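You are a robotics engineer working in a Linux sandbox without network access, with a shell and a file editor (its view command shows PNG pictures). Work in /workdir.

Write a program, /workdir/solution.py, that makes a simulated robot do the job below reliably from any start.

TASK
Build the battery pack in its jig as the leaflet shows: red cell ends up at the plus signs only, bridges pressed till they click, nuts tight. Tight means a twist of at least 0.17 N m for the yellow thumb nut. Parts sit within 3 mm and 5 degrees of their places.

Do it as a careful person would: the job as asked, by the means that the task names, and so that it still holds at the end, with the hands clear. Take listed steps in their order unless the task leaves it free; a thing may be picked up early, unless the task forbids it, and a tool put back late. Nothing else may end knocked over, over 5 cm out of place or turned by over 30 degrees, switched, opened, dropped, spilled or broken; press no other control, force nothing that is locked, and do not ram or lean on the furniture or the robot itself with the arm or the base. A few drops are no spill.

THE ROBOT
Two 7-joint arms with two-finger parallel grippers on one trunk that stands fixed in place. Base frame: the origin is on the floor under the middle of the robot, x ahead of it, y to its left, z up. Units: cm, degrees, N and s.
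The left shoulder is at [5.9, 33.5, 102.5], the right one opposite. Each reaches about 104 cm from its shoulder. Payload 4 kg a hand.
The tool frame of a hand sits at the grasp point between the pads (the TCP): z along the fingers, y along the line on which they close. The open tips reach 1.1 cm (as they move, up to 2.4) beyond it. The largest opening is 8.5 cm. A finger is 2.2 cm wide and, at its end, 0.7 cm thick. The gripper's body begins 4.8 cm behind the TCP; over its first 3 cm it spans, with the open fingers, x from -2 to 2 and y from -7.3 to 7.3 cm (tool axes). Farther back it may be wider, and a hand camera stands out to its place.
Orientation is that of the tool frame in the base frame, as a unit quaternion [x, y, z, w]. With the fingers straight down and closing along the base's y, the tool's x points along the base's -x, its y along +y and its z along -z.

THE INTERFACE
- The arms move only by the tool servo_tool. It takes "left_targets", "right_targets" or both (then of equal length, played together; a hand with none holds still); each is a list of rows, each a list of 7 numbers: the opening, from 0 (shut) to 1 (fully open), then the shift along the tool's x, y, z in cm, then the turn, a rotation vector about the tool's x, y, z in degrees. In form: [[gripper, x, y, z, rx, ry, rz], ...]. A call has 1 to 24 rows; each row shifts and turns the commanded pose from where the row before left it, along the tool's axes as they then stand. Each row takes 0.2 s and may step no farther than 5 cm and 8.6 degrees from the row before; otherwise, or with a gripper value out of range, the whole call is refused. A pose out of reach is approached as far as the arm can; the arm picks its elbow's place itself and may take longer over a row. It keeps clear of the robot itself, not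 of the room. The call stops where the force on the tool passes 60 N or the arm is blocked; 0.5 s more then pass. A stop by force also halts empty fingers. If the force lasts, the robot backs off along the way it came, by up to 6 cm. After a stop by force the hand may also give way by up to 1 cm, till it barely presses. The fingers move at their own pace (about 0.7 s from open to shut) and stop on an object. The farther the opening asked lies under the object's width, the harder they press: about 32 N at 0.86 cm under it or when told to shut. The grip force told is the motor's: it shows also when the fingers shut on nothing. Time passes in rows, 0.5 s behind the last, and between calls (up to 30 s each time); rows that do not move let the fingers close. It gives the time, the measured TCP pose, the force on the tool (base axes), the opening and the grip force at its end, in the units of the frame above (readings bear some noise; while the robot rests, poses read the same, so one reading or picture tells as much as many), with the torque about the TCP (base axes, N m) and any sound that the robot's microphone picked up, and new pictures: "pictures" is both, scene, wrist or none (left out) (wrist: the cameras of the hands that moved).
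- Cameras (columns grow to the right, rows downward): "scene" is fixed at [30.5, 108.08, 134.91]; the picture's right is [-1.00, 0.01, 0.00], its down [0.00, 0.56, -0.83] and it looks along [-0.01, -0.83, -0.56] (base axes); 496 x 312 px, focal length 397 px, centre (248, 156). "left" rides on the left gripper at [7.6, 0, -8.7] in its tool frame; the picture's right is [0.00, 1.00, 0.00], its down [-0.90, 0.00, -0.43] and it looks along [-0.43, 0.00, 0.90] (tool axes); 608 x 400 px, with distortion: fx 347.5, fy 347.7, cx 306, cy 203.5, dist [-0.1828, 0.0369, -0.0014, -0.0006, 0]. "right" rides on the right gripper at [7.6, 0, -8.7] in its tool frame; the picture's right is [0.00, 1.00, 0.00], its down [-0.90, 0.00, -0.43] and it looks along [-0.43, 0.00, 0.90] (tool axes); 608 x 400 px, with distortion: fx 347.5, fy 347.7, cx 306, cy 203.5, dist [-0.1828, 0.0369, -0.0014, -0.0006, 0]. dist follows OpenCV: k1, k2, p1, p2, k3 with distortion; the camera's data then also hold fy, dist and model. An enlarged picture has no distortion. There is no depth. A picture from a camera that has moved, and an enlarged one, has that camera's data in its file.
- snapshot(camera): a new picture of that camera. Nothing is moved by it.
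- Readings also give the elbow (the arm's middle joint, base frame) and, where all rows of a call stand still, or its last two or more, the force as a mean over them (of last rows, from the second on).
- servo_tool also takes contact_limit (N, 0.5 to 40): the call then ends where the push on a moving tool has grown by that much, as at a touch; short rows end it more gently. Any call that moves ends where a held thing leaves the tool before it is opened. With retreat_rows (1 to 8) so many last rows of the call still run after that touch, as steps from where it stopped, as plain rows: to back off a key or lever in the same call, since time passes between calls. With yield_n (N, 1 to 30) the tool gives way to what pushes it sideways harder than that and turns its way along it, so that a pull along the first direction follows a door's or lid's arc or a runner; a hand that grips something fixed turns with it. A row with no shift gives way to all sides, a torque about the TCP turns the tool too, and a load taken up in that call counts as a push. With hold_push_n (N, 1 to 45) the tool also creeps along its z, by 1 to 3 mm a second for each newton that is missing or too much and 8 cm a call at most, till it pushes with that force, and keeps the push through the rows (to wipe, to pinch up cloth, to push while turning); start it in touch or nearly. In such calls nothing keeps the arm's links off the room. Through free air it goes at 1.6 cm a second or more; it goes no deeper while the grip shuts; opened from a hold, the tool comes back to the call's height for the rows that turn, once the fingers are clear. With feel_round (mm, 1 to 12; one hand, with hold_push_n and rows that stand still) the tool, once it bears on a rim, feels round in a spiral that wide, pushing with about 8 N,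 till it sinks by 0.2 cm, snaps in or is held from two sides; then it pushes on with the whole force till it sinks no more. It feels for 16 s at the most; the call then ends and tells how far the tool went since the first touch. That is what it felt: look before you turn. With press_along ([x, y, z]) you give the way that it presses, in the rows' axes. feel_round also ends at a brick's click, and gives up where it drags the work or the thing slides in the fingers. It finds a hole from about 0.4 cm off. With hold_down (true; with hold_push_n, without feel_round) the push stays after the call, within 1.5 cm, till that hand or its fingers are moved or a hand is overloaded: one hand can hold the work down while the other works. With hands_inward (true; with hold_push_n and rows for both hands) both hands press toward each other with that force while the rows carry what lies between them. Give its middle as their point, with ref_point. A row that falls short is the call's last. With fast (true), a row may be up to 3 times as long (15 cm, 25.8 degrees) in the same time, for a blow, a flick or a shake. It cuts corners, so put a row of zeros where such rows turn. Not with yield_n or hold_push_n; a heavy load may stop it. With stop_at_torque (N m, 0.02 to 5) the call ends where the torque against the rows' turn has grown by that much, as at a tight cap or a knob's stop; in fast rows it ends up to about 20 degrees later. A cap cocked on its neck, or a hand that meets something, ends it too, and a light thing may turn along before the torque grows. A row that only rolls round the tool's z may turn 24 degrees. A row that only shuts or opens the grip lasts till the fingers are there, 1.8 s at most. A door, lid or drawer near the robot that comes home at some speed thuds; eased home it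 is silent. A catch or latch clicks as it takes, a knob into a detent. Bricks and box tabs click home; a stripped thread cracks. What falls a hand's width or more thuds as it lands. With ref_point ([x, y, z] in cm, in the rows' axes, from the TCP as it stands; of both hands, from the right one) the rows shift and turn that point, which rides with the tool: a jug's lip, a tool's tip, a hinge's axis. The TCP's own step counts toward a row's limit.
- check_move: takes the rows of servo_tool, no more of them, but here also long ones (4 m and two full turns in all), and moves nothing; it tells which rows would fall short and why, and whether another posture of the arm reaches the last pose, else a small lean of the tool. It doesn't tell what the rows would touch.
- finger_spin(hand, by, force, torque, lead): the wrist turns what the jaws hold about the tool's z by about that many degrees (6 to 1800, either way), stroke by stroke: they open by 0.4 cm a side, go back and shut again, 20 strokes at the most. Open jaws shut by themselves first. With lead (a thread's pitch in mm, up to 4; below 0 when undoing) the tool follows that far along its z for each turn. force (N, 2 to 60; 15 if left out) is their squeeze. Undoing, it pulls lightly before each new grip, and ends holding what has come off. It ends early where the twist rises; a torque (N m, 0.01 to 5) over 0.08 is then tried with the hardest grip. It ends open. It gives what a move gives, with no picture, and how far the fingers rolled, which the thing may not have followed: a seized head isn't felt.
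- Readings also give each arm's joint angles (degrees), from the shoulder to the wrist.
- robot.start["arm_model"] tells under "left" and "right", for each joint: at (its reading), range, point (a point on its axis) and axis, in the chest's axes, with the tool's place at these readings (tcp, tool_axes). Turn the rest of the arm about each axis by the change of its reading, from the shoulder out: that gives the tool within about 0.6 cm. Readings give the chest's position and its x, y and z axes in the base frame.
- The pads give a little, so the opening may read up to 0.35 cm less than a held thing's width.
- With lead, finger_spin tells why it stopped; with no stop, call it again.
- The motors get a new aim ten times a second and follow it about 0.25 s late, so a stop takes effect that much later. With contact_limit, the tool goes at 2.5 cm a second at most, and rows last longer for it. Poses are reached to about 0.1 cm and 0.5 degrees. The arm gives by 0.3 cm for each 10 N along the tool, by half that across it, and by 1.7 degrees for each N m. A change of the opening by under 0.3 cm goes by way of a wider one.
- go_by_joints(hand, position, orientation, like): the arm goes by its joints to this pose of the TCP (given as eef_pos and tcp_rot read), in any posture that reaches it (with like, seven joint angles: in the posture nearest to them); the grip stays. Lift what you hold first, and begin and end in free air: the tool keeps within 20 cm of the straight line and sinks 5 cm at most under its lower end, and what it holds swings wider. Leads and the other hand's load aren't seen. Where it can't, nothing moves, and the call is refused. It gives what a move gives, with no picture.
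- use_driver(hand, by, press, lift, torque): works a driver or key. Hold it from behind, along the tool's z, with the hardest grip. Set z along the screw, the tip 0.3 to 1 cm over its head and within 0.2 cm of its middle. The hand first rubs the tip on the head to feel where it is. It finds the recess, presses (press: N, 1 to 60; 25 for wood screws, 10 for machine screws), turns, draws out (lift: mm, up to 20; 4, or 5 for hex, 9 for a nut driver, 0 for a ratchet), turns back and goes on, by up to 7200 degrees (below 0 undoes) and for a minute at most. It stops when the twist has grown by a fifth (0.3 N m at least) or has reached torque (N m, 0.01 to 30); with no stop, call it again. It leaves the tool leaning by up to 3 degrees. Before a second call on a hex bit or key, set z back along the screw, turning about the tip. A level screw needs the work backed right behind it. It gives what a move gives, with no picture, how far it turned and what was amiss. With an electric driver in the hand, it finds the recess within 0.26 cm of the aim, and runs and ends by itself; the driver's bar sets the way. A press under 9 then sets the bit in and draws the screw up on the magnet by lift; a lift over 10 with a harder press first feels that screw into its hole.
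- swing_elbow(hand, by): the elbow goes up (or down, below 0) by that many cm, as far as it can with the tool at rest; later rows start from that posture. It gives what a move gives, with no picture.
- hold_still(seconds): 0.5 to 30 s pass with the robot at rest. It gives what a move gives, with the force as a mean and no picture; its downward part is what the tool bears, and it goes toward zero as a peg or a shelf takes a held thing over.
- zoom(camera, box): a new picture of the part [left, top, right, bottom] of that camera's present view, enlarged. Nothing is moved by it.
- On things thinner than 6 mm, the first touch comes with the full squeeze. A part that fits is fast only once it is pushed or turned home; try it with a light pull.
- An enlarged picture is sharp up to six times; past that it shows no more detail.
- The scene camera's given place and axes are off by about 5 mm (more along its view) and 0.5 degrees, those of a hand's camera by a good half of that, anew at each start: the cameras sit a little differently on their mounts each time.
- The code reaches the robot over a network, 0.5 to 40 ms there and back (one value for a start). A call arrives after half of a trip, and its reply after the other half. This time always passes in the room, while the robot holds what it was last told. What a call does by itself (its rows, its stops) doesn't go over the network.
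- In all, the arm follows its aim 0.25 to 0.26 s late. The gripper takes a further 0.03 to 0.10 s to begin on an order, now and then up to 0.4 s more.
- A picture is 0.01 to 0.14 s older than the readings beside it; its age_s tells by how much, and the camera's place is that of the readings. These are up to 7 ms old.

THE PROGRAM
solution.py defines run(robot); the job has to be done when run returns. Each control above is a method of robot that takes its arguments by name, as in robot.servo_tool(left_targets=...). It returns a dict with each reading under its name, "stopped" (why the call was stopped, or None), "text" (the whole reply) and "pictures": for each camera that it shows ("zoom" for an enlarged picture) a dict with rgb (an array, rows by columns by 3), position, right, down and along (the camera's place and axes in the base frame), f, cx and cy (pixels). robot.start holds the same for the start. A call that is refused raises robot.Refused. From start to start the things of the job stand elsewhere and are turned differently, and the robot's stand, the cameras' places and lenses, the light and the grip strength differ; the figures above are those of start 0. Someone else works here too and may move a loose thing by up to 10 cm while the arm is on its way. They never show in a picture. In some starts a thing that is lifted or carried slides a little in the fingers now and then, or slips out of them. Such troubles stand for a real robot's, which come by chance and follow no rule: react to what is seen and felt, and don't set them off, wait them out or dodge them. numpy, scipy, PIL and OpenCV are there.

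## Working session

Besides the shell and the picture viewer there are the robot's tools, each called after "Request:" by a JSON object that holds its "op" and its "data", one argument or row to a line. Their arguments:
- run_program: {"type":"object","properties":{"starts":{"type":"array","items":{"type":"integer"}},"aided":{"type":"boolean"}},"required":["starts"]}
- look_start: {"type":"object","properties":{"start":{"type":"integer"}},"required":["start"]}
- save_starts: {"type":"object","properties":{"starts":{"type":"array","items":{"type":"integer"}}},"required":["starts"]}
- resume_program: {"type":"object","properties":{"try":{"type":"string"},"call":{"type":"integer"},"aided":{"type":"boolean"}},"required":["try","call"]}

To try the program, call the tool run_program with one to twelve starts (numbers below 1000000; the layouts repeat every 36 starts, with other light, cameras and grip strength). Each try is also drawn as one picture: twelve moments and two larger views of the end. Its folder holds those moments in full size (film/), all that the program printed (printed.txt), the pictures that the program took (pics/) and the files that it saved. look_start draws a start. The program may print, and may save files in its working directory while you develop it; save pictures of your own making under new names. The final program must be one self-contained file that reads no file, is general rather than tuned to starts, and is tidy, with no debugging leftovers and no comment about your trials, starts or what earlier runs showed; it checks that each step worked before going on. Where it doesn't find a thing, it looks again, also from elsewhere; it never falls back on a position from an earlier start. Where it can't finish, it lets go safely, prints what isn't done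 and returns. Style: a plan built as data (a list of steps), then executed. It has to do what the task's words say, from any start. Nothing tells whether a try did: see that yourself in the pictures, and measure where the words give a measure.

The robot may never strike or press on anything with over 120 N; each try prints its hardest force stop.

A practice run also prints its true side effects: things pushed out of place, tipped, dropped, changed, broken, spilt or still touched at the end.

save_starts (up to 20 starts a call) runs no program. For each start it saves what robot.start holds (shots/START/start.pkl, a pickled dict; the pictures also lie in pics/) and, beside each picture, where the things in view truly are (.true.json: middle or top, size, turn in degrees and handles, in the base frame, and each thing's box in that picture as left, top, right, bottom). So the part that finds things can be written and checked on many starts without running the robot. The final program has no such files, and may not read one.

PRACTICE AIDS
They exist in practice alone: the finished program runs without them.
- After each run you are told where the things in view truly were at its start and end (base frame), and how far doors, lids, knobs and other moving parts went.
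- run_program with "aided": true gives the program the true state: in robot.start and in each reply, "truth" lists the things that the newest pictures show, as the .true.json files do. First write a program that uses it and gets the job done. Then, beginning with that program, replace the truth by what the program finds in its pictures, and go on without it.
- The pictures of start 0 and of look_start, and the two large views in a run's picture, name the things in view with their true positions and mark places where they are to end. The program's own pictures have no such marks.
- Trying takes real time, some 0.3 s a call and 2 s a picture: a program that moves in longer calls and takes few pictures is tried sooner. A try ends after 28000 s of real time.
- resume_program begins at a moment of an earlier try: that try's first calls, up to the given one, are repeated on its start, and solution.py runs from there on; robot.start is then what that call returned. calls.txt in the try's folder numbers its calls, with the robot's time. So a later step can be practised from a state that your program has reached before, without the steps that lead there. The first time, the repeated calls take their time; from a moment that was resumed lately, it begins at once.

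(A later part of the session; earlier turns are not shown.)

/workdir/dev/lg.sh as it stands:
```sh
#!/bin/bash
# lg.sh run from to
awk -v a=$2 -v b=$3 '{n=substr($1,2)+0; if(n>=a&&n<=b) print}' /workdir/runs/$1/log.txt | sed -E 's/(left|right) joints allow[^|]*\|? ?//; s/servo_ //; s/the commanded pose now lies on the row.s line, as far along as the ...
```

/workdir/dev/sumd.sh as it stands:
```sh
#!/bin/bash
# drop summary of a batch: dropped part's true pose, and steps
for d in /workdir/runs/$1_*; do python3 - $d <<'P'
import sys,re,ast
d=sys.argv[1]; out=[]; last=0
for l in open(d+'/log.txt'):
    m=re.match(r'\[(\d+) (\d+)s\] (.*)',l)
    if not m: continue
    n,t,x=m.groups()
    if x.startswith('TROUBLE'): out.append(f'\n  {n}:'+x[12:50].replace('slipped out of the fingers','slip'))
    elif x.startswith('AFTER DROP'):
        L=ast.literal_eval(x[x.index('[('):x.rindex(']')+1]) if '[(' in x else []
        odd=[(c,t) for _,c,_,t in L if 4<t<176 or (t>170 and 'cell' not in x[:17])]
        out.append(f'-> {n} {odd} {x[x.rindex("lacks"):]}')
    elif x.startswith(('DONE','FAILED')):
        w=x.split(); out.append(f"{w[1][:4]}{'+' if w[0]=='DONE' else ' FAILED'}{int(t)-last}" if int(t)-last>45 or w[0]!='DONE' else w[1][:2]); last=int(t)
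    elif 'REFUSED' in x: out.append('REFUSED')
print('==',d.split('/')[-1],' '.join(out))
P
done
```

Request:
{"op": "run_program", "data": {
  "starts": [144,147,148,149,152,157,169,172,175,176,177,179]
}}

```text
start 144: the program ran to its end; ended at 761 s after 487 calls; force stops 0; side effects: none; picture: runs/034_start144/film.png
truly, at the start (base frame, cm): purple cell middle [24.1, 52.9, 77.4], turned 81.0 degrees; purple cell middle [32.5, 54.0, 77.8], turned -90.0 degrees; purple cell middle [26.8, 40.6, 77.4], turned 17.0 degrees; purple cell middle [32.5, 48.4, 77.8], turned -90.0 degrees; purple cell middle [35.6, 42.1, 77.4], turned -64.0 degrees; purple cell middle [32.5, 45.6, 77.8], turned -90.0 degrees; cell spacer middle [23.4, 17.4, 74.7], turned 86.0 degrees; pack hood middle [34.2, 18.2, 75.1], turned -78.0 degrees; link bridge middle [42.3, 47.9, 74.9], turned -52.0 degrees; link bridge middle [45.2, 56.2, 74.9], turned 50.0 degrees; link bridge middle [50.7, 58.3, 74.9], turned 95.0 degrees; yellow thumb nut middle [43.8, 15.3, 74.9], turned 175.0 degrees; yellow thumb nut middle [48.1, 10.3, 74.9], turned 61.0 degrees; pack base middle [45.5, 31.5, 79.9], turned -90.0 degrees; leaflet middle [74.3, 28.9, 87.5], turned -100.0 degrees
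truly, at the end (base frame, cm): cell spacer middle [45.5, 31.5, 81.7], turned 90.0 degrees; pack hood middle [45.5, 31.5, 83.1], turned -90.0 degrees; yellow thumb nut middle [45.5, 39.4, 84.7], turned 173.0 degrees; yellow thumb nut middle [45.5, 23.6, 84.7], turned 49.0 degrees; brown return box left side middle [29.3, -77.8, 74.1], turned to 0.0 degrees (shut 90.0, open 0.0); brown return box left back ear middle [40.5, -77.8, 74.1], turned to 0.0 degrees (shut 90.0, open 0.0); brown return box left front ear middle [18.1, -77.8, 74.1], turned to -0.0 degrees (shut 90.0, open 0.0); brown return box middle [29.3, -90.5, 74.1], turned -90.0 degrees; brown return box back wall middle [40.6, -90.5, 74.1], turned to -0.0 degrees (shut 90.0, open 0.0)
truly, parts that move: brown return box left back ear turns from 90 (shut) to 0 (open) degrees: 0 at the start, 0 to 0 on the way, 0 at the end; brown return box left side turns from 90 (shut) to 0 (open) degrees: 0 at the start, 0 to 0 on the way, 0 at the end; brown return box left lid wing turns from 90 (shut) to 0 (open) degrees: 0 at the start, 0 to 0 on the way, 0 at the end; brown return box left front ear turns from 90 (shut) to 0 (open) degrees: -0 at the start, -0 to -0 on the way, -0 at the end; brown return box back wall turns from 90 (shut) to 0 (open) degrees: -0 at the start, -0 to -0 on the way, -0 at the end
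The pack is built.

start 147: the program ran to its end; ended at 715 s after 441 calls; force stops 0; side effects: none; picture: runs/034_start147/film.png
truly, at the start (base frame, cm): purple cell middle [66.5, 9.8, 77.4], turned -109.0 degrees; purple cell middle [68.2, 22.3, 77.8], turned -135.0 degrees; purple cell middle [58.2, 22.4, 77.4], turned -133.0 degrees; purple cell middle [64.3, 18.3, 77.8], turned -135.0 degrees; purple cell middle [50.0, 13.9, 77.4], turned -66.0 degrees; purple cell middle [62.3, 16.3, 77.8], turned -135.0 degrees; cell spacer middle [44.4, 2.4, 74.7], turned -133.0 degrees; pack hood middle [44.2, -6.7, 75.1], turned -135.0 degrees; link bridge middle [81.8, 19.9, 74.7], turned -29.0 degrees; link bridge middle [73.3, 18.8, 74.9], turned 56.0 degrees; link bridge middle [75.9, -3.4, 74.9], turned 139.0 degrees; yellow thumb nut middle [50.1, -15.0, 74.9], turned 112.0 degrees; yellow thumb nut middle [54.1, -23.2, 74.9], turned -148.0 degrees; pack base middle [61.5, -2.8, 79.9], turned -135.0 degrees
truly, at the end (base frame, cm): purple cell middle [57.4, -6.9, 78.5], turned -166.0 degrees; cell spacer middle [61.5, -2.8, 81.7], turned -135.0 degrees; pack hood middle [61.5, -2.8, 83.1], turned -135.0 degrees; yellow thumb nut middle [67.1, 2.7, 84.7], turned 95.0 degrees; yellow thumb nut middle [55.9, -8.4, 84.7], turned -166.0 degrees
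The pack is built.

start 148: the program ran to its end; ended at 892 s after 545 calls; force stops 0; side effects: none; picture: runs/034_start148/film.png
truly, at the start (base frame, cm): purple cell middle [72.5, 25.7, 77.2], turned -43.0 degrees; purple cell middle [71.8, 18.7, 77.8], turned -135.0 degrees; purple cell middle [63.3, 22.7, 77.4], turned -100.0 degrees; purple cell middle [67.8, 14.8, 77.8], turned -135.0 degrees; purple cell middle [60.8, 15.6, 77.4], turned 146.0 degrees; purple cell middle [65.8, 12.8, 77.8], turned -135.0 degrees; cell spacer middle [40.2, -3.3, 74.7], turned -134.0 degrees; pack hood middle [52.5, -1.5, 75.1], turned -140.0 degrees; link bridge middle [90.4, 15.5, 74.7], turned 112.0 degrees; link bridge middle [81.3, 16.3, 74.9], turned -130.0 degrees; link bridge middle [80.9, -4.1, 74.9], turned 0.0 degrees; yellow thumb nut middle [47.2, -14.4, 74.9], turned 1.0 degrees; yellow thumb nut middle [51.0, -27.3, 74.9], turned -21.0 degrees; pack base middle [65.1, -6.4, 79.9], turned -135.0 degrees; leaflet middle [79.4, -28.0, 87.5], turned -137.0 degrees
truly, at the end (base frame, cm): cell spacer middle [65.1, -6.4, 81.7], turned -135.0 degrees; pack hood middle [65.1, -6.4, 83.1], turned -135.0 degrees; link bridge middle [61.8, -9.6, 82.6], turned 45.0 degrees; link bridge middle [65.1, -6.4, 82.6], turned -136.0 degrees; link bridge middle [68.3, -3.1, 82.6], turned 44.0 degrees; yellow thumb nut middle [70.7, -0.8, 84.7], turned -24.0 degrees; yellow thumb nut middle [59.5, -11.9, 84.7], turned -38.0 degrees
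The pack is built.

start 149: the program ran to its end; ended at 913 s after 560 calls; force stops 0; side effects: none; picture: runs/034_start149/film.png
truly, at the start (base frame, cm): purple cell middle [68.6, 6.4, 77.4], turned 131.0 degrees; purple cell middle [71.8, 18.7, 77.8], turned -135.0 degrees; purple cell middle [59.3, -0.1, 77.4], turned -35.0 degrees; purple cell middle [67.8, 14.8, 77.8], turned -135.0 degrees; purple cell middle [59.6, 15.0, 77.4], turned -68.0 degrees; purple cell middle [65.8, 12.8, 77.8], turned -135.0 degrees; cell spacer middle [48.7, 2.2, 74.7], turned 71.0 degrees; pack hood middle [45.9, -20.5, 75.1], turned -43.0 degrees; link bridge middle [81.8, 11.1, 74.9], turned -120.0 degrees; link bridge middle [78.4, -6.3, 74.9], turned 67.0 degrees; link bridge middle [97.5, 1.5, 74.8], turned -144.0 degrees; yellow thumb nut middle [52.3, -14.6, 74.9], turned 37.0 degrees; yellow thumb nut middle [55.9, -20.3, 74.9], turned 21.0 degrees; pack base middle [65.1, -6.4, 79.9], turned -135.0 degrees; leaflet middle [84.1, -22.5, 87.5], turned -131.0 degrees
truly, at the end (base frame, cm): purple cell middle [60.9, -10.4, 78.5], turned -165.0 degrees; cell spacer middle [65.0, -6.4, 81.7], turned 45.0 degrees; pack hood middle [65.0, -6.4, 83.1], turned 44.0 degrees; link bridge middle [61.8, -9.7, 82.6], turned -135.0 degrees; yellow thumb nut middle [59.4, -12.0, 84.7], turned 7.0 degrees; yellow thumb nut middle [70.6, -0.9, 84.7], turned -72.0 degrees
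The pack is built.

start 152: the program ran to its end; ended at 977 s after 570 calls; force stops 0; side effects: none; picture: runs/034_start152/film.png
truly, at the start (base frame, cm): purple cell middle [67.2, 17.8, 77.4], turned -58.0 degrees; purple cell middle [75.3, 15.2, 77.8], turned -135.0 degrees; purple cell middle [70.1, 4.6, 77.4], turned -7.0 degrees; purple cell middle [71.3, 11.2, 77.8], turned -135.0 degrees; purple cell middle [65.9, -1.5, 77.4], turned 178.0 degrees; purple cell middle [69.4, 9.2, 77.8], turned -135.0 degrees; cell spacer middle [42.7, -10.0, 74.7], turned 29.0 degrees; pack hood middle [50.3, -19.9, 75.1], turned -130.0 degrees; link bridge middle [86.1, 0.4, 74.9], turned -144.0 degrees; link bridge middle [78.9, 0.7, 74.9], turned -28.0 degrees; link bridge middle [98.2, -1.0, 74.9], turned 158.0 degrees; yellow thumb nut middle [63.0, -26.2, 74.9], turned 178.0 degrees; yellow thumb nut middle [59.0, -29.8, 74.9], turned -142.0 degrees; pack base middle [68.6, -9.9, 79.9], turned -135.0 degrees; leaflet middle [84.7, -32.6, 87.5], turned -141.0 degrees
truly, at the end (base frame, cm): purple cell middle [66.1, -12.4, 78.5], turned -59.0 degrees; purple cell middle [64.4, -14.0, 78.5], turned -135.0 degrees; purple cell middle [69.4, -9.1, 78.5], turned -22.0 degrees; purple cell middle [67.7, -10.7, 78.5], turned -135.0 degrees; purple cell middle [72.7, -5.9, 78.5], turned -93.0 degrees; purple cell middle [71.0, -7.5, 78.5], turned -135.0 degrees; cell spacer middle [68.6, -10.0, 81.7], turned 45.0 degrees; pack hood middle [68.5, -9.9, 83.1], turned -135.0 degrees; link bridge middle [65.3, -13.2, 82.6], turned -135.0 degrees; link bridge middle [68.6, -10.0, 82.6], turned 45.0 degrees; yellow thumb nut middle [74.2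, -4.4, 84.7], turned 153.0 degrees; yellow thumb nut middle [62.9, -15.5, 84.7], turned -149.0 degrees
The pack is built.

start 157: the program ran to its end; ended at 508 s after 332 calls; force stops 0; side effects: none; picture: runs/034_start157/film.png
truly, at the start (base frame, cm): purple cell middle [52.7, 19.5, 77.4], turned -72.0 degrees; purple cell middle [68.2, 22.3, 77.8], turned -135.0 degrees; purple cell middle [60.3, 22.0, 77.4], turned -153.0 degrees; purple cell middle [64.3, 18.3, 77.8], turned -135.0 degrees; purple cell middle [49.6, 14.4, 77.4], turned 4.0 degrees; purple cell middle [62.3, 16.3, 77.8], turned -135.0 degrees; cell spacer middle [33.8, -6.8, 74.7], turned 129.0 degrees; pack hood middle [49.3, 0.1, 75.1], turned 42.0 degrees; link bridge middle [74.2, -1.1, 74.9], turned 7.0 degrees; link bridge middle [78.0, 8.5, 74.9], turned -147.0 degrees; link bridge middle [87.6, 0.2, 74.9], turned -100.0 degrees; yellow thumb nut middle [49.4, -16.4, 74.9], turned 112.0 degrees; yellow thumb nut middle [50.2, -23.2, 74.9], turned 34.0 degrees; leaflet middle [75.4, -24.5, 87.5], turned -138.0 degrees; pack base middle [61.5, -2.8, 79.9], turned -135.0 degrees
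truly, at the end (base frame, cm): purple cell middle [57.5, -6.9, 78.6], turned -165.0 degrees; cell spacer middle [61.6, -2.9, 81.7], turned -135.0 degrees; pack hood middle [49.3, 0.1, 75.1], turned 42.0 degrees; link bridge middle [64.8, 0.4, 82.6], turned 45.0 degrees; link bridge middle [61.6, -2.9, 82.6], turned -135.0 degrees; link bridge middle [93.9, -7.5, 74.9], turned -116.0 degrees; yellow thumb nut middle [49.4, -16.4, 74.9], turned 112.0 degrees; yellow thumb nut middle [50.2, -23.2, 74.9], turned 34.0 degrees
Not done: bridge 3 clicked in; hood over the bridges; thumb nut 1 on a

start 169: the program ran to its end; ended at 444 s after 316 calls; force stops 0; side effects: none; picture: runs/034_start169/film.png
truly, at the start (base frame, cm): purple cell middle [64.4, 30.9, 77.4], turned 51.0 degrees; purple cell middle [75.3, 29.3, 77.8], turned -135.0 degrees; purple cell middle [61.8, 15.4, 77.4], turned -63.0 degrees; purple cell middle [71.4, 25.4, 77.8], turned -135.0 degrees; purple cell middle [59.1, 23.0, 77.4], turned -69.0 degrees; purple cell middle [69.4, 23.4, 77.8], turned -135.0 degrees; cell spacer middle [46.5, 10.3, 74.7], turned -160.0 degrees; pack hood middle [52.7, 2.6, 75.1], turned -134.0 degrees; link bridge middle [78.7, 22.4, 74.9], turned 46.0 degrees; link bridge middle [93.7, 24.6, 74.7], turned 56.0 degrees; link bridge middle [94.1, 5.5, 74.9], turned -44.0 degrees; yellow thumb nut middle [60.3, -14.7, 74.9], turned 47.0 degrees; yellow thumb nut middle [70.0, -5.8, 74.9], turned 29.0 degrees; pack base middle [68.6, 4.2, 79.9], turned -135.0 degrees; leaflet middle [82.6, -18.1, 87.5], turned -137.0 degrees
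truly, at the end (base frame, cm): purple cell middle [72.7, 8.3, 78.5], turned 96.0 degrees; purple cell middle [64.6, 0.2, 78.5], turned -165.0 degrees; purple cell middle [66.2, 1.8, 78.5], turned -84.0 degrees; purple cell middle [71.1, 6.7, 78.5], turned -135.0 degrees; cell spacer middle [68.7, 4.3, 81.7], turned -135.0 degrees; pack hood middle [52.7, 2.6, 75.1], turned -134.0 degrees; link bridge middle [71.9, 7.5, 82.6], turned 45.0 degrees; link bridge middle [68.7, 4.3, 82.6], turned 45.0 degrees; link bridge middle [99.7, 0.7, 74.9], turned -40.0 degrees; yellow thumb nut middle [60.3, -14.7, 74.9], turned 47.0 degrees; yellow thumb nut middle [70.0, -5.8, 74.9], turned 29.0 degrees
Not done: bridge 3 clicked in; hood over the bridges; thumb nut 1 on a

start 172: the program ran to its end; ended at 920 s after 588 calls; force stops 0; side effects: none; picture: runs/034_start172/film.png
truly, at the start (base frame, cm): purple cell middle [72.1, 28.6, 77.2], turned 40.0 degrees; purple cell middle [68.2, 22.3, 77.8], turned -135.0 degrees; purple cell middle [49.6, 4.6, 77.4], turned -48.0 degrees; purple cell middle [64.3, 18.3, 77.8], turned -135.0 degrees; purple cell middle [59.4, 6.4, 77.4], turned 170.0 degrees; purple cell middle [62.3, 16.3, 77.8], turned -135.0 degrees; cell spacer middle [43.8, 8.5, 74.7], turned -146.0 degrees; pack hood middle [43.4, -7.3, 75.1], turned -131.0 degrees; link bridge middle [74.7, 14.8, 74.9], turned -150.0 degrees; link bridge middle [76.4, 9.4, 74.9], turned -110.0 degrees; link bridge middle [85.5, 2.7, 74.9], turned -148.0 degrees; yellow thumb nut middle [62.2, -12.4, 74.9], turned 113.0 degrees; yellow thumb nut middle [49.2, -13.9, 74.9], turned -54.0 degrees; pack base middle [61.5, -2.8, 79.9], turned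 -135.0 degrees; leaflet middle [73.7, -21.9, 87.5], turned -129.0 degrees
truly, at the end (base frame, cm): purple cell middle [57.4, -6.9, 78.5], turned -166.0 degrees; cell spacer middle [61.5, -2.8, 81.7], turned -135.0 degrees; pack hood middle [61.5, -2.9, 83.1], turned -135.0 degrees; yellow thumb nut middle [55.9, -8.4, 84.7], turned 96.0 degrees; yellow thumb nut middle [67.1, 2.7, 84.7], turned -68.0 degrees
The pack is built.

start 175: the program ran to its end; ended at 774 s after 477 calls; force stops 0; side effects: none; picture: runs/034_start175/film.png
truly, at the start (base frame, cm): purple cell middle [88.7, 29.5, 77.2], turned -25.0 degrees; purple cell middle [71.8, 25.8, 77.8], turned -135.0 degrees; purple cell middle [68.2, 17.2, 77.4], turned 102.0 degrees; purple cell middle [67.8, 21.8, 77.8], turned -135.0 degrees; purple cell middle [58.1, 23.6, 77.4], turned 130.0 degrees; purple cell middle [65.8, 19.9, 77.8], turned -135.0 degrees; cell spacer middle [47.2, 9.3, 74.7], turned 67.0 degrees; pack hood middle [45.8, -5.4, 75.1], turned -133.0 degrees; link bridge middle [81.9, 14.3, 74.9], turned 46.0 degrees; link bridge middle [76.0, 31.3, 74.7], turned -77.0 degrees; link bridge middle [76.7, 12.1, 74.9], turned -55.0 degrees; yellow thumb nut middle [71.0, -6.6, 74.9], turned 88.0 degrees; yellow thumb nut middle [63.2, -16.4, 74.9], turned -53.0 degrees; pack base middle [65.1, 0.7, 79.9], turned -135.0 degrees; leaflet middle [81.2, -21.4, 87.5], turned -142.0 degrees
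truly, at the end (base frame, cm): cell spacer middle [65.1, 0.7, 81.7], turned 45.0 degrees; pack hood middle [65.0, 0.7, 83.1], turned -136.0 degrees; yellow thumb nut middle [59.5, -4.8, 84.7], turned 59.0 degrees; yellow thumb nut middle [70.7, 6.3, 84.7], turned -68.0 degrees
The pack is built.

start 176: the program ran to its end; ended at 766 s after 459 calls; force stops 0; side effects: none; picture: runs/034_start176/film.png
truly, at the start (base frame, cm): purple cell middle [65.1, 30.5, 77.4], turned 108.0 degrees; purple cell middle [71.8, 25.8, 77.8], turned -135.0 degrees; purple cell middle [67.4, 13.0, 77.4], turned 70.0 degrees; purple cell middle [67.8, 21.8, 77.8], turned -135.0 degrees; purple cell middle [58.6, 15.1, 77.4], turned -33.0 degrees; purple cell middle [65.8, 19.9, 77.8], turned -135.0 degrees; cell spacer middle [54.4, 20.2, 74.7], turned 50.0 degrees; pack hood middle [54.1, 2.9, 75.1], turned -128.0 degrees; link bridge middle [72.6, 16.8, 74.9], turned -19.0 degrees; link bridge middle [78.4, 10.6, 74.9], turned 4.0 degrees; link bridge middle [83.8, 3.2, 74.9], turned -90.0 degrees; yellow thumb nut middle [47.2, -12.8, 74.9], turned -139.0 degrees; yellow thumb nut middle [41.2, -8.9, 74.9], turned -30.0 degrees; pack base middle [65.1, 0.7, 79.9], turned -135.0 degrees; leaflet middle [83.3, -21.0, 87.5], turned -131.0 degrees
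truly, at the end (base frame, cm): purple cell middle [62.6, -1.7, 78.5], turned 79.0 degrees; purple cell middle [69.2, 4.7, 78.5], turned 130.0 degrees; purple cell middle [64.3, -0.1, 78.5], turned -151.0 degrees; purple cell middle [65.9, 1.5, 78.5], turned -47.0 degrees; purple cell middle [67.5, 3.1, 78.5], turned -135.0 degrees; cell spacer middle [65.0, 0.7, 81.7], turned 45.0 degrees; pack hood middle [65.1, 0.7, 83.1], turned -135.0 degrees; yellow thumb nut middle [70.7, 6.3, 84.7], turned -143.0 degrees; yellow thumb nut middle [59.5, -4.9, 84.7], turned -37.0 degrees
The pack is built.

start 177: the program ran to its end; ended at 779 s after 478 calls; force stops 0; side effects: none; picture: runs/034_start177/film.png
truly, at the start (base frame, cm): purple cell middle [50.3, 18.5, 77.4], turned -70.0 degrees; purple cell middle [68.2, 22.3, 77.8], turned -135.0 degrees; purple cell middle [55.3, 14.4, 77.4], turned 143.0 degrees; purple cell middle [64.3, 18.3, 77.8], turned -135.0 degrees; purple cell middle [69.2, 10.6, 77.4], turned 20.0 degrees; purple cell middle [62.3, 16.3, 77.8], turned -135.0 degrees; cell spacer middle [44.2, -3.6, 74.7], turned 37.0 degrees; pack hood middle [60.0, -16.8, 75.1], turned 48.0 degrees; link bridge middle [74.5, 17.3, 74.9], turned -123.0 degrees; link bridge middle [81.2, 4.5, 74.9], turned -100.0 degrees; link bridge middle [87.7, 10.6, 74.9], turned -93.0 degrees; yellow thumb nut middle [46.5, -13.9, 74.9], turned 152.0 degrees; yellow thumb nut middle [41.1, -17.6, 74.9], turned -124.0 degrees; pack base middle [61.5, -2.8, 79.9], turned -135.0 degrees; leaflet middle [82.0, -23.2, 87.5], turned -122.0 degrees
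truly, at the end (base frame, cm): purple cell middle [57.5, -6.9, 78.5], turned -166.0 degrees; cell spacer middle [61.6, -2.8, 81.7], turned 45.0 degrees; pack hood middle [61.6, -2.9, 83.1], turned 45.0 degrees; yellow thumb nut middle [67.2, 2.7, 84.7], turned 137.0 degrees; yellow thumb nut middle [55.9, -8.4, 84.7], turned -144.0 degrees
The pack is built.

start 179: the program ran to its end; ended at 777 s after 506 calls; force stops 0; side effects: none; picture: runs/034_start179/film.png
truly, at the start (base frame, cm): purple cell middle [66.1, 11.5, 77.4], turned 41.0 degrees; purple cell middle [68.2, 22.3, 77.8], turned -135.0 degrees; purple cell middle [49.8, 1.2, 77.4], turned 78.0 degrees; purple cell middle [64.3, 18.3, 77.8], turned -135.0 degrees; purple cell middle [55.4, 5.0, 77.4], turned 174.0 degrees; purple cell middle [62.3, 16.3, 77.8], turned -135.0 degrees; cell spacer middle [43.1, 3.2, 74.7], turned 44.0 degrees; pack hood middle [47.5, -21.1, 75.1], turned -54.0 degrees; link bridge middle [76.7, 8.1, 74.9], turned -116.0 degrees; link bridge middle [72.4, 14.6, 74.9], turned 54.0 degrees; link bridge middle [85.0, 10.8, 74.9], turned -106.0 degrees; yellow thumb nut middle [62.9, -14.5, 74.9], turned -42.0 degrees; yellow thumb nut middle [50.5, -14.2, 74.9], turned 35.0 degrees; pack base middle [61.5, -2.8, 79.9], turned -135.0 degrees
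truly, at the end (base frame, cm): cell spacer middle [61.5, -2.8, 81.7], turned 45.0 degrees; pack hood middle [61.5, -2.8, 83.1], turned 45.0 degrees; yellow thumb nut middle [55.9, -8.4, 84.7], turned -5.0 degrees; yellow thumb nut middle [67.1, 2.7, 84.7], turned 22.0 degrees
The pack is built.
```

```bash
cd /workdir && dev/sumd.sh 034 2>&1 | tail -60; ls runs | tail -15
```

```text
== 034_start144 prep+72 0 1 2 3 4 5 6 7 8 
  261:bridge won't go home 9+77 10 11+145 12+160 wi
== 034_start147 prep+71 0 1 2 3 4 5 6 7 8 9 10 11+157 12+154 wi
== 034_start148 prep+67 0 1 2 3 4 5 6 7+55 8+60 9+56 10 11+245 12+146 wi
== 034_start149 prep+64 0 1 2 3 4 5 6 7 8+59 9+72 10 
  320:nut slip -> 338 [] lacks 0 11+284 12+150 wi
== 034_start152 prep+65 0 1 2 3 4 5+74 6 7+63 8+75 9+67 10 11+263 12+147 wi
== 034_start157 prep+66 0 
  75:cell slip -> 93 [] lacks 0 1+64 2 3 4 5 6 7 8 
  267:fingers missed the bridge 
  280:and can get at the bridge 
  288:and can get at the bridge 
  296:and can get at the bridge 
  304:and can get at the bridge 
  312:and can get at the bridge 
  320:and can get at the bridge 9 FAILED114 wi
== 034_start169 prep+71 0 1 2 3 4 5 6 7 8+57 
  256:and can get at the bridge 
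  264:and can get at the bridge 
  272:and can get at the bridge 
  280:and can get at the bridge 
  288:and can get at the bridge 
  296:and can get at the bridge 
  304:and can get at the bridge 9 FAILED79 wi
== 034_start172 prep+66 0 
  76:cell slip -> 94 [] lacks 0 1+63 2 3 4 5 6 7+88 8+54 9+52 10 11+152 
  489:nut won't go home 12+222 wi
== 034_start175 prep+74 0 1 2+58 3 4 5 6 7 8 9+51 10 11+157 12+156 wi
== 034_start176 prep+74 0 1 2 3 4 5 6 7 8 9+52 10 11+175 12+151 wi
== 034_start177 prep+67 0 1 2 3 4 5 6 7 8+53 9+50 10 11+166 12+153 wi
== 034_start179 prep+65 0 1 2 3 4 5 6 7 8+53 9+52 10 11+154 
  399:nut slip -> 417 [] lacks 0 12+186 wi
031_start115
032_start115
033_start116
034_start144
034_start147
034_start148
034_start149
034_start152
034_start157
034_start169
034_start172
034_start175
034_start176
034_start177
034_start179
```

```bash
cd /workdir && wc -l src/*.py && cat src/60_choose.py
```

```text
   12 src/00_head.py
  123 src/10_math.py
   91 src/15_parts.py
  114 src/20_view.py
  220 src/30_arm.py
   58 src/32_hand.py
  106 src/40_fit.py
  122 src/41_spot.py
   72 src/42_base.py
   72 src/43_stray.py
  177 src/50_bench.py
  194 src/60_choose.py
  200 src/70_looking.py
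  198 src/80_building.py
   88 src/85_nuts.py
   56 src/90_plan.py
 1903 total

# ---------------------------------------------------------------- choosing a hand and a grip

PITCHES = (0, 7, -7, 14, -14, 22, -22, 30, -30, 38, -38, 45, -45, 52, -52, 57, 61)
SKEWS = (0, 12, -12, 21, -21, 33, -33)  # shutting jaws turn a skew bridge straight
BAR_OFFSETS = (3, -3, 5.5, -5.5, 7.5, -7.5)
OPEN_BY, BARELY_OPEN_BY, RELEASE_BY = 1.3, 0.6, 0.9
ELBOW_ROOM = 2.5
EASY = 9.0


@dataclass
class Seat:
    """Where a part is to sit, and from how far above it is guided in."""
    pose: np.ndarray
    depth: float
    on_pack: bool = False


@dataclass
class Transfer:
    """A way to take a part and bring it to a seat; the grip is the tool's pose in the part's axes."""
    cost: float
    arm: Arm
    part: Part
    take: np.ndarray
    grip: np.ndarray
    width: float
    gap: float
    seat: Seat = None


def grip_from_above(shape, turn, pitch, along=0.0, lengthwise=False):
    """The tool's pose in the part's axes that holds it from above once it rests with this turn, and the width held."""
    R, size = tool_turn(90 * lengthwise, pitch), shape.extent(turn)
    width = size[0 if lengthwise else 1]
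    lowest = shape.grip_z if upright(turn) and not lengthwise else max(0.3 - size[2] / 2, size[2] / 2 - 2.5)
    tip = R[:, 2] * (1, 1, 0) + along * bearing(90 * lengthwise) + UP * (lowest + PAD_HALF * abs(R[2, 0]))
    return pose(turn=turn.T) @ pose(tip - tip_reach(width) * R[:, 2], R), width


def resting(shape, T):
    """The turn with which a part rests the same way up as at this pose."""
    return rot(shape.side) if not upright(T) else np.eye(3) if T[2, 2] > 0 else END_OVER_END


def turn_toward(shape, T, goal):
    """The next way to rest on the way from a pose to a goal; upside down, that is on its side."""
    return rot(shape.side) if T[2, 2] * goal[2, 2] < -0.35 else resting(shape, goal)


def backed_off(T, by):
    return T @ pose((0, 0, -by))


def cheapest(ways):
    return min((way for way in ways if way and way.cost < math.inf), key=lambda way: way.cost, default=None)


class Chooser:
    """Weighs the ways of taking and putting parts by reach, lean and room."""

    def __init__(self, bench, arms):
        self.bench, self.arms = bench, arms
        self.shunned = []
        self.tight = False

    def effort(self, arm, room, T, gap, lift, slack=0.0):
        """What it costs to work at this pose and to rise straight from it; infinite if that can't be done."""
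        top = shifted(T, UP * lift)
        if not all(arm.reaches(end, -slack, 152 + 20 * slack) for end in (top, T)):
            return math.inf
        things, table = room.round_hand(T, gap)
        things = np.minimum.reduce([things, room.round_hand(backed_off(T, 3), gap)[0], room.round_hand(top, gap)[0]])
        if min(things[:4].min() / 0.15, things[4:].min() / 0.4, table[4:].min() / 0.5,
               room.round_forearm(arm, T) / 1.5) < (0.3 if self.tight else 1.0) - 2 * slack:
            return math.inf
        failures = sum(tried is arm and gap_xy(old[:3, 3], T[:3, 3]) < 3 and turn_between(old, T) < 25
                       for tried, old in self.shunned)
        return (angle_between(T[:3, 2], -UP) / 10 + 1.5 * ((1 - things / 1.5).clip(0) ** 2).sum() + 3 * failures
                + max(abs(arm.roll(T)) - 105, 0) / 25
                + max(np.linalg.norm(arm.wrist(top) - arm.shoulder) - arm.span + 3, 0) / 3)

    def take(self, arm, room, part, grip, width, leeway):
        """The cheapest way to get this grip on a loose part, higher by up to the leeway, or None."""
        best = None
        for skew, spin in itertools.product(SKEWS[:5 if width > 3 else 7] if part.shape is BRIDGE else (0,),
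                                            part.shape.spins):
            lying = turned(part.pose, UP * skew, part.place) @ spin
            T = lying @ grip
            gap = width + (BARELY_OPEN_BY if self.tight else OPEN_BY) + 3 * abs(math.sin(math.radians(skew)))
            tips = backed_off(T, -tip_reach(width))[2, 3] - np.abs(T[2, :2]) @ (PAD_HALF, gap / 2 + 0.7)
            sunk = max(room.level + (0.08 if self.tight else 0.22) - tips, 0)
            if abs(T[2, 1]) > 0.6 or T[2, 2] > -0.45 or sunk > leeway:
                continue
            T = shifted(T, UP * sunk)
            cost = abs(skew) / 6 + sunk + 8 * abs(T[2, 1]) + 0.5 * arm.way_to(T)
            if not best or cost < best.cost:
                cost += self.effort(arm, room, T, gap, 2.5)
                best = cheapest([best, Transfer(cost, arm, part, T, inverse(lying) @ T, width, gap)])
        return best

    def takes(self, room, part, turn, pitch, lengthwise=False):
        """The ways to take a part such that the tool leans by pitch once the part rests with this turn."""
        leeway = 0.35 if upright(part.pose) == upright(turn) else 1.0
        offsets = BAR_OFFSETS if part.shape.extent(turn)[0] > 9 else (0.7, -0.7) * (lengthwise and part.shape.round)
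        for arm, along in itertools.product(self.arms, (0, *offsets)):
            way = self.take(arm, room, part, *grip_from_above(part.shape, turn, pitch, along, lengthwise), leeway)
            if way:
                yield replace(way, cost=way.cost + abs(along) / 1.5 + lengthwise)

    def best_takes(self, room, part, turn):
        """The best few ways to take a part that is then to be set down on the table with this turn."""
        ways = [way for pitch in PITCHES if pitch > -40 or part.shape is CELL and upright(turn)
                for lengthwise in {False, part.shape is BRIDGE or not upright(turn)}
                for way in self.takes(room, part, turn, pitch, lengthwise)]
        return sorted(ways, key=lambda way: way.cost)[:8]

    def put(self, room, way, seat):
        """The cost of the best way to seat a part that is held so, and the part's pose there."""
        ways = []
        for T in (seat.pose @ spin for spin in way.part.shape.spins[:None if upright(seat.pose) else 1]):
            tool = T @ way.grip
            cost = self.effort(way.arm, room, tool, way.width + RELEASE_BY, seat.depth + 1.0)
            ways.append((cost + 0.5 * way.arm.way_to(tool, way.take)
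                         + seat.on_pack * (angle_between(tool[:3, 2], -UP) / 13) ** 2, T))
        return min(ways, key=lambda way: way[0])

    def direct(self, room, part, seat, pitches=PITCHES):
        """The best transfer of a part to a seat in one go, or None."""
        if self.bench.askew(part) or part.pose[2, 2] * seat.pose[2, 2] < 0:
            return None
        best = None
        for pitch in pitches:
            if best and best.cost < abs(pitch) / 5:
                break
            for way in self.takes(room, part, resting(part.shape, seat.pose), pitch):
                if not best or way.cost < best.cost:
                    best = cheapest([best, replace(way, cost=way.cost + self.put(room, way, seat)[0], seat=seat)])
        return best

    def rests_for(self, room, part, turn):
        """Free places on the mat where a part can wait with this turn, the nearest first."""
        bench, shape = self.bench, part.shape
        places = MAP[bench.mat_seen & (MAP[:, :2] % 4 == 0).all(1)] + UP * (bench.level + shape.extent(turn)[2] / 2)
        for place in sorted(places, key=lambda place: gap_xy(place, part.place)):
            if gap_xy(place, bench.base[:3, 3]) < 32 and any(
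                    arm.reaches(pose(place + UP * 7, tool_turn(heading(arm.shoulder - place)))) for arm in self.arms):
                for yaw in range(0, 360 if not upright(turn) else 30 if shape.round else 180, 30):
                    T = flat(*place, yaw) @ pose(turn=turn)
                    if bench.on_mat(apply(T, 1.2 * shape.surface)) and room.round_part(shape, T, False) > ELBOW_ROOM:
                        yield Seat(T, 0.5)

    def onward(self, room, part, seat):
        """The best way on from a resting place: to the seat, or else a take that turns the part toward it."""
        if seat and part.pose[2, 2] * seat.pose[2, 2] > 0.9:
            return self.direct(room, part, seat, PITCHES[:7])
        return cheapest(self.best_takes(room, part, turn_toward(part.shape, part.pose, (seat or part).pose)))

    def by_way_of_a_rest(self, room, part, seat=None):
        """The best transfer to a resting place from which a part can go on, turning it if possible; or None."""
        turns = turn_toward(part.shape, part.pose, (seat or part).pose), resting(part.shape, part.pose)
        found = []
        for turn in turns[:1 if np.allclose(*turns) else 2]:
            takes = self.best_takes(room, part, turn)
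            for rest in itertools.islice(self.rests_for(room, part, turn), 400 if takes else 0):
                first = cheapest(replace(way, cost=way.cost + self.put(room, way, rest)[0], seat=rest) for way in takes)
                second = first and self.onward(room, Part(part.shape, rest.pose), seat)
                if second:
                    found.append(replace(first, cost=first.cost + second.cost))
                if len(found) > 11:
                    break
            if found:
                break
        return cheapest(found)

    def clearing(self, parts):
        """The best transfer that takes away a loose part which hems these in, or hems that one in; or None."""
        near = [other for other in self.bench.loose
                if other not in parts and other.shape is not RACK and min(map(other.gap_to, parts)) < ELBOW_ROOM - 0.1]
        best = cheapest(self.by_way_of_a_rest(Room(self.bench, other), other) for other in near)
        return best or (self.clearing(parts + near) if near else None)

    def transfer(self, parts, seat):
        """The best next transfer that gets one of these parts toward a seat, or None. Tight ways come last."""
        rooms = [(Room(self.bench, part), part) for part in parts]
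        for self.tight in (False, True):
            best = cheapest(self.direct(room, part, seat) for room, part in rooms)
            if not best or best.cost > EASY:
                best = cheapest([best, *(self.by_way_of_a_rest(room, part, seat) for room, part in rooms)])
            best = best or self.clearing(parts)
            if best:
                return best
        return None
```

```bash
cd /workdir && dev/lg.sh 034_start157 245 292 | cut -c1-260; echo ------; dev/lg.sh 034_start169 236 268 | cut -c1-260
```

```text
[245 371s] take l 4 {cl: 4} [77.77,8.3,77.54] F [-0.5,-0.7,0.9] g 3.25 0.1 
[246 372s] take>grip l 1 [77.76,8.26,77.47] F [-0.4,-0.4,0.8] g 1.98 26.9 
[247 373s] take l 3 [77.88,8.34,79.97] F [-0.2,-0.9,-0.3] g 1.98 26.9 
[248 378s] put>travel l 19 [61.31,-2.92,87.85] F [-0.5,-0.4,-0.4] g 1.98 26.6 
[250 379s] put>check_grip snapshot left pic 55
[250 379s] LOAD slid bridge pitch 14 fit [-0. 0.05 0.15] turn 0.0 e 0.96 true None None
[250 379s] LOAD full bridge pitch 14 fit [-0.01 0.05 0.22] turn 3.3 e 0.95 true None None
[251 380s] put l 3 {cl: 4} [61.31,-3.05,86.78] F [0.9,0.4,0.2] g 1.98 27.0 
[252 381s] put l 2 {cl: 4} [61.31,-3.0,86.33] F [0.2,0.1,-0.3] g 1.98 27.4 
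[253 383s] put l 8 {cl: 4} [61.34,-3.09,85.13] F [-0.3,1.0,0.3] g 1.98 26.7 heard: snap | stopped in row 7 : TOUCH; 
[254 384s] let_go>grip l 1 [61.34,-3.08,85.12] F [0.4,0.3,0.5] g 3.01 0.0 
[255 385s] let_go l 2 [61.14,-3.43,87.07] F [0.2,-0.5,-0.9] g 3.01 0.1 
[257 386s] snapshot left pic 56
[257 386s] SEATED 0.93 [ 0.08 -0.06 0.07]
[257 386s] DONE 8 real 401 [[-31,16,22,82,-6,83,7],[50,57,28,52,-10,72,-77]]
[258 392s] approach>travel l 20 [84.17,1.44,82.01] F [0.7,-0.1,-0.3] g 6.18 0.2 
[260 393s] approach>follow_part>look snapshot left pic 57
[261 395s] approach l 3 {cl: 6} [86.02,0.63,78.69] F [-0.8,-0.3,0.0] g 6.18 0.0 
[263 396s] approach>follow_part>look snapshot left pic 58
[264 397s] take l 2 [86.42,0.66,78.22] F [1.1,-0.3,-0.5] g 6.18 0.1 
[265 399s] take l 4 {cl: 4} [87.12,0.48,76.98] F [-0.2,0.0,-0.1] g 6.18 0.0 
[266 400s] take>grip l 1 [87.17,0.43,77.02] F [-0.7,0.2,-0.5] g 0.0 21.5 
[267 401s] take>grip l 1 [87.17,0.43,77.02] F [0.1,0.2,0.2] g 6.15 0.0 
[267 401s] PRINT Trouble: the fingers missed the bridge.
[267 401s] TROUBLE the fingers missed the bridge
[268 402s] recover>grip l 1 [87.17,0.43,77.02] F [1.2,0.0,0.9] g 6.15 0.1 
[269 403s] recover l 3 [85.51,0.86,82.63] F [-0.4,-0.3,-0.2] g 6.15 0.0 
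[270 411s] approach>travel>travel l 22 [35.18,64.22,107.74] F [-0.1,-0.1,-0.2] g 6.15 0.0 
[271 416s] approach>travel r 24 [82.71,0.9,81.31] F [0.4,-0.7,-0.2] g 5.63 0.0 
[273 417s] approach>follow_part>look snapshot right pic 59
[274 422s] approach>hunt>tour>view_at>travel r 16 [83.08,-3.66,96.38] F [-0.1,0.3,1.2] g 8.48 0.1 
[276 423s] approach>hunt>tour>view_at snapshot right pic 60
[277 428s] approach>hunt>examine>views_round>view_at>travel>travel r 20 [34.88,-64.17,107.97] F [-0.7,-0.1,-0.1] g 8.48 0.1 
[278 434s] approach>hunt>examine>views_round>view_at>travel l 22 [88.23,-1.58,86.15] F [0.4,0.2,-0.3] g 8.53 0.0 
[280 435s] approach>hunt>examine>views_round>view_at snapshot left pic 61
[280 435s] PRINT Trouble: no hand can get at the bridge.
[280 435s] TROUBLE no hand can get at the bridge
[281 436s] recover>grip l 1 [88.28,-1.41,86.16] F [0.3,0.2,0.6] g 8.53 0.0 
[282 437s] recover l 3 [86.45,-0.59,91.68] F [0.4,-1.0,0.8] g 8.53 0.1 
[283 441s] approach>hunt>tour>view_at>travel l 13 [85.46,-3.67,97.65] F [-0.1,-0.8,-0.3] g 8.53 0.0 
[285 442s] approach>hunt>tour>view_at snapshot left pic 62
[286 445s] approach>hunt>examine>views_round>view_at>travel l 13 [88.06,-1.37,86.36] F [-0.9,-0.9,-0.6] g 8.53 0.1 
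[288 446s] approach>hunt>examine>views_round>view_at snapshot left pic 63
[288 446s] PRINT Trouble: no hand can get at the bridge.
[288 446s] TROUBLE no hand can get at the bridge
[289 447s] recover>grip l 1 [88.04,-1.39,86.33] F [0.3,-0.2,0.1] g 8.53 0.0 
[290 448s] recover l 3 [86.69,-0.63,91.72] F [0.0,0.4,0.4] g 8.53 0.1 
[291 452s] approach>hunt>tour>view_at>travel l 13 [85.34,-3.74,97.55] F [-0.3,-0.2,-0.4] g 8.53 0.2 
------
[237 350s] put>check_grip snapshot left pic 51
[237 350s] LOAD slid bridge pitch 0 fit [0. 0.01 0.02] turn 0.0 e 0.83 true None None
[237 350s] LOAD full bridge pitch 0 fit [-0.16 0.03 0.2 ] turn 0.7 e 0.85 true None None
[238 352s] put l 3 {cl: 4} [68.58,4.24,86.47] F [0.9,0.4,-0.9] g 1.98 28.6 
[239 352s] put l 2 {cl: 4} [68.55,4.14,86.01] F [0.0,-0.5,-0.2] g 1.98 28.8 
[240 354s] put l 8 {cl: 4} [68.56,4.13,84.89] F [-0.6,-0.5,0.7] g 1.98 29.1 heard: snap | stopped in row 7 : TOUCH; 
[241 355s] let_go>grip l 1 [68.56,4.14,84.9] F [0.0,0.2,-0.4] g 2.99 0.0 
[242 356s] let_go l 2 [68.57,4.13,86.77] F [0.6,-0.8,0.0] g 2.99 0.1 
[244 357s] snapshot left pic 52
[244 357s] SEATED 0.95 [0.14 0.03 0.09]
[244 357s] DONE 8 real 366 [[-18,17,41,83,-11,84,12],[28,64,15,33,-13,84,-65]]
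[245 366s] approach>travel l 23 [90.06,9.21,81.78] F [1.4,-0.2,0.5] g 3.21 0.0 
[247 367s] approach>follow_part>look snapshot left pic 53
[248 369s] approach l 3 {cl: 6} [92.23,7.19,78.88] F [-0.3,-0.1,0.6] g 3.21 0.1 
[250 370s] approach>follow_part>look snapshot left pic 54
[251 373s] approach>hunt>tour>view_at>travel l 10 [89.6,4.06,96.92] F [0.2,0.1,0.5] g 8.51 0.0 
[253 374s] approach>hunt>tour>view_at snapshot left pic 55
[254 376s] approach>hunt>examine>views_round>view_at>travel l 7 [92.4,5.28,86.14] F [0.6,0.5,0.6] g 8.51 0.0 
[256 377s] approach>hunt>examine>views_round>view_at snapshot left pic 56
[256 377s] PRINT Trouble: no hand can get at the bridge.
[256 377s] TROUBLE no hand can get at the bridge
[257 378s] recover>grip l 1 [92.29,5.18,86.05] F [0.0,0.1,-0.3] g 8.51 0.1 
[258 379s] recover l 3 [90.16,5.88,91.11] F [-0.2,0.8,1.0] g 8.51 0.1 
[259 382s] approach>hunt>tour>view_at>travel l 7 [89.39,4.25,96.76] F [-0.2,0.2,-0.1] g 8.51 0.0 
[261 383s] approach>hunt>tour>view_at snapshot left pic 57
[262 385s] approach>hunt>examine>views_round>view_at>travel l 7 [92.29,5.2,86.15] F [0.1,0.3,-1.1] g 8.51 0.1 
[264 386s] approach>hunt>examine>views_round>view_at snapshot left pic 58
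[264 386s] PRINT Trouble: no hand can get at the bridge.
[264 386s] TROUBLE no hand can get at the bridge
[265 387s] recover>grip l 1 [92.28,5.1,86.17] F [-0.4,-0.5,0.9] g 8.51 0.1 
[266 388s] recover l 3 [90.35,5.91,91.2] F [1.2,-0.5,0.3] g 8.51 0.0 
[267 390s] approach>hunt>tour>view_at>travel l 7 [89.65,4.48,96.77] F [0.4,-0.8,-0.5] g 8.51 0.1 
```

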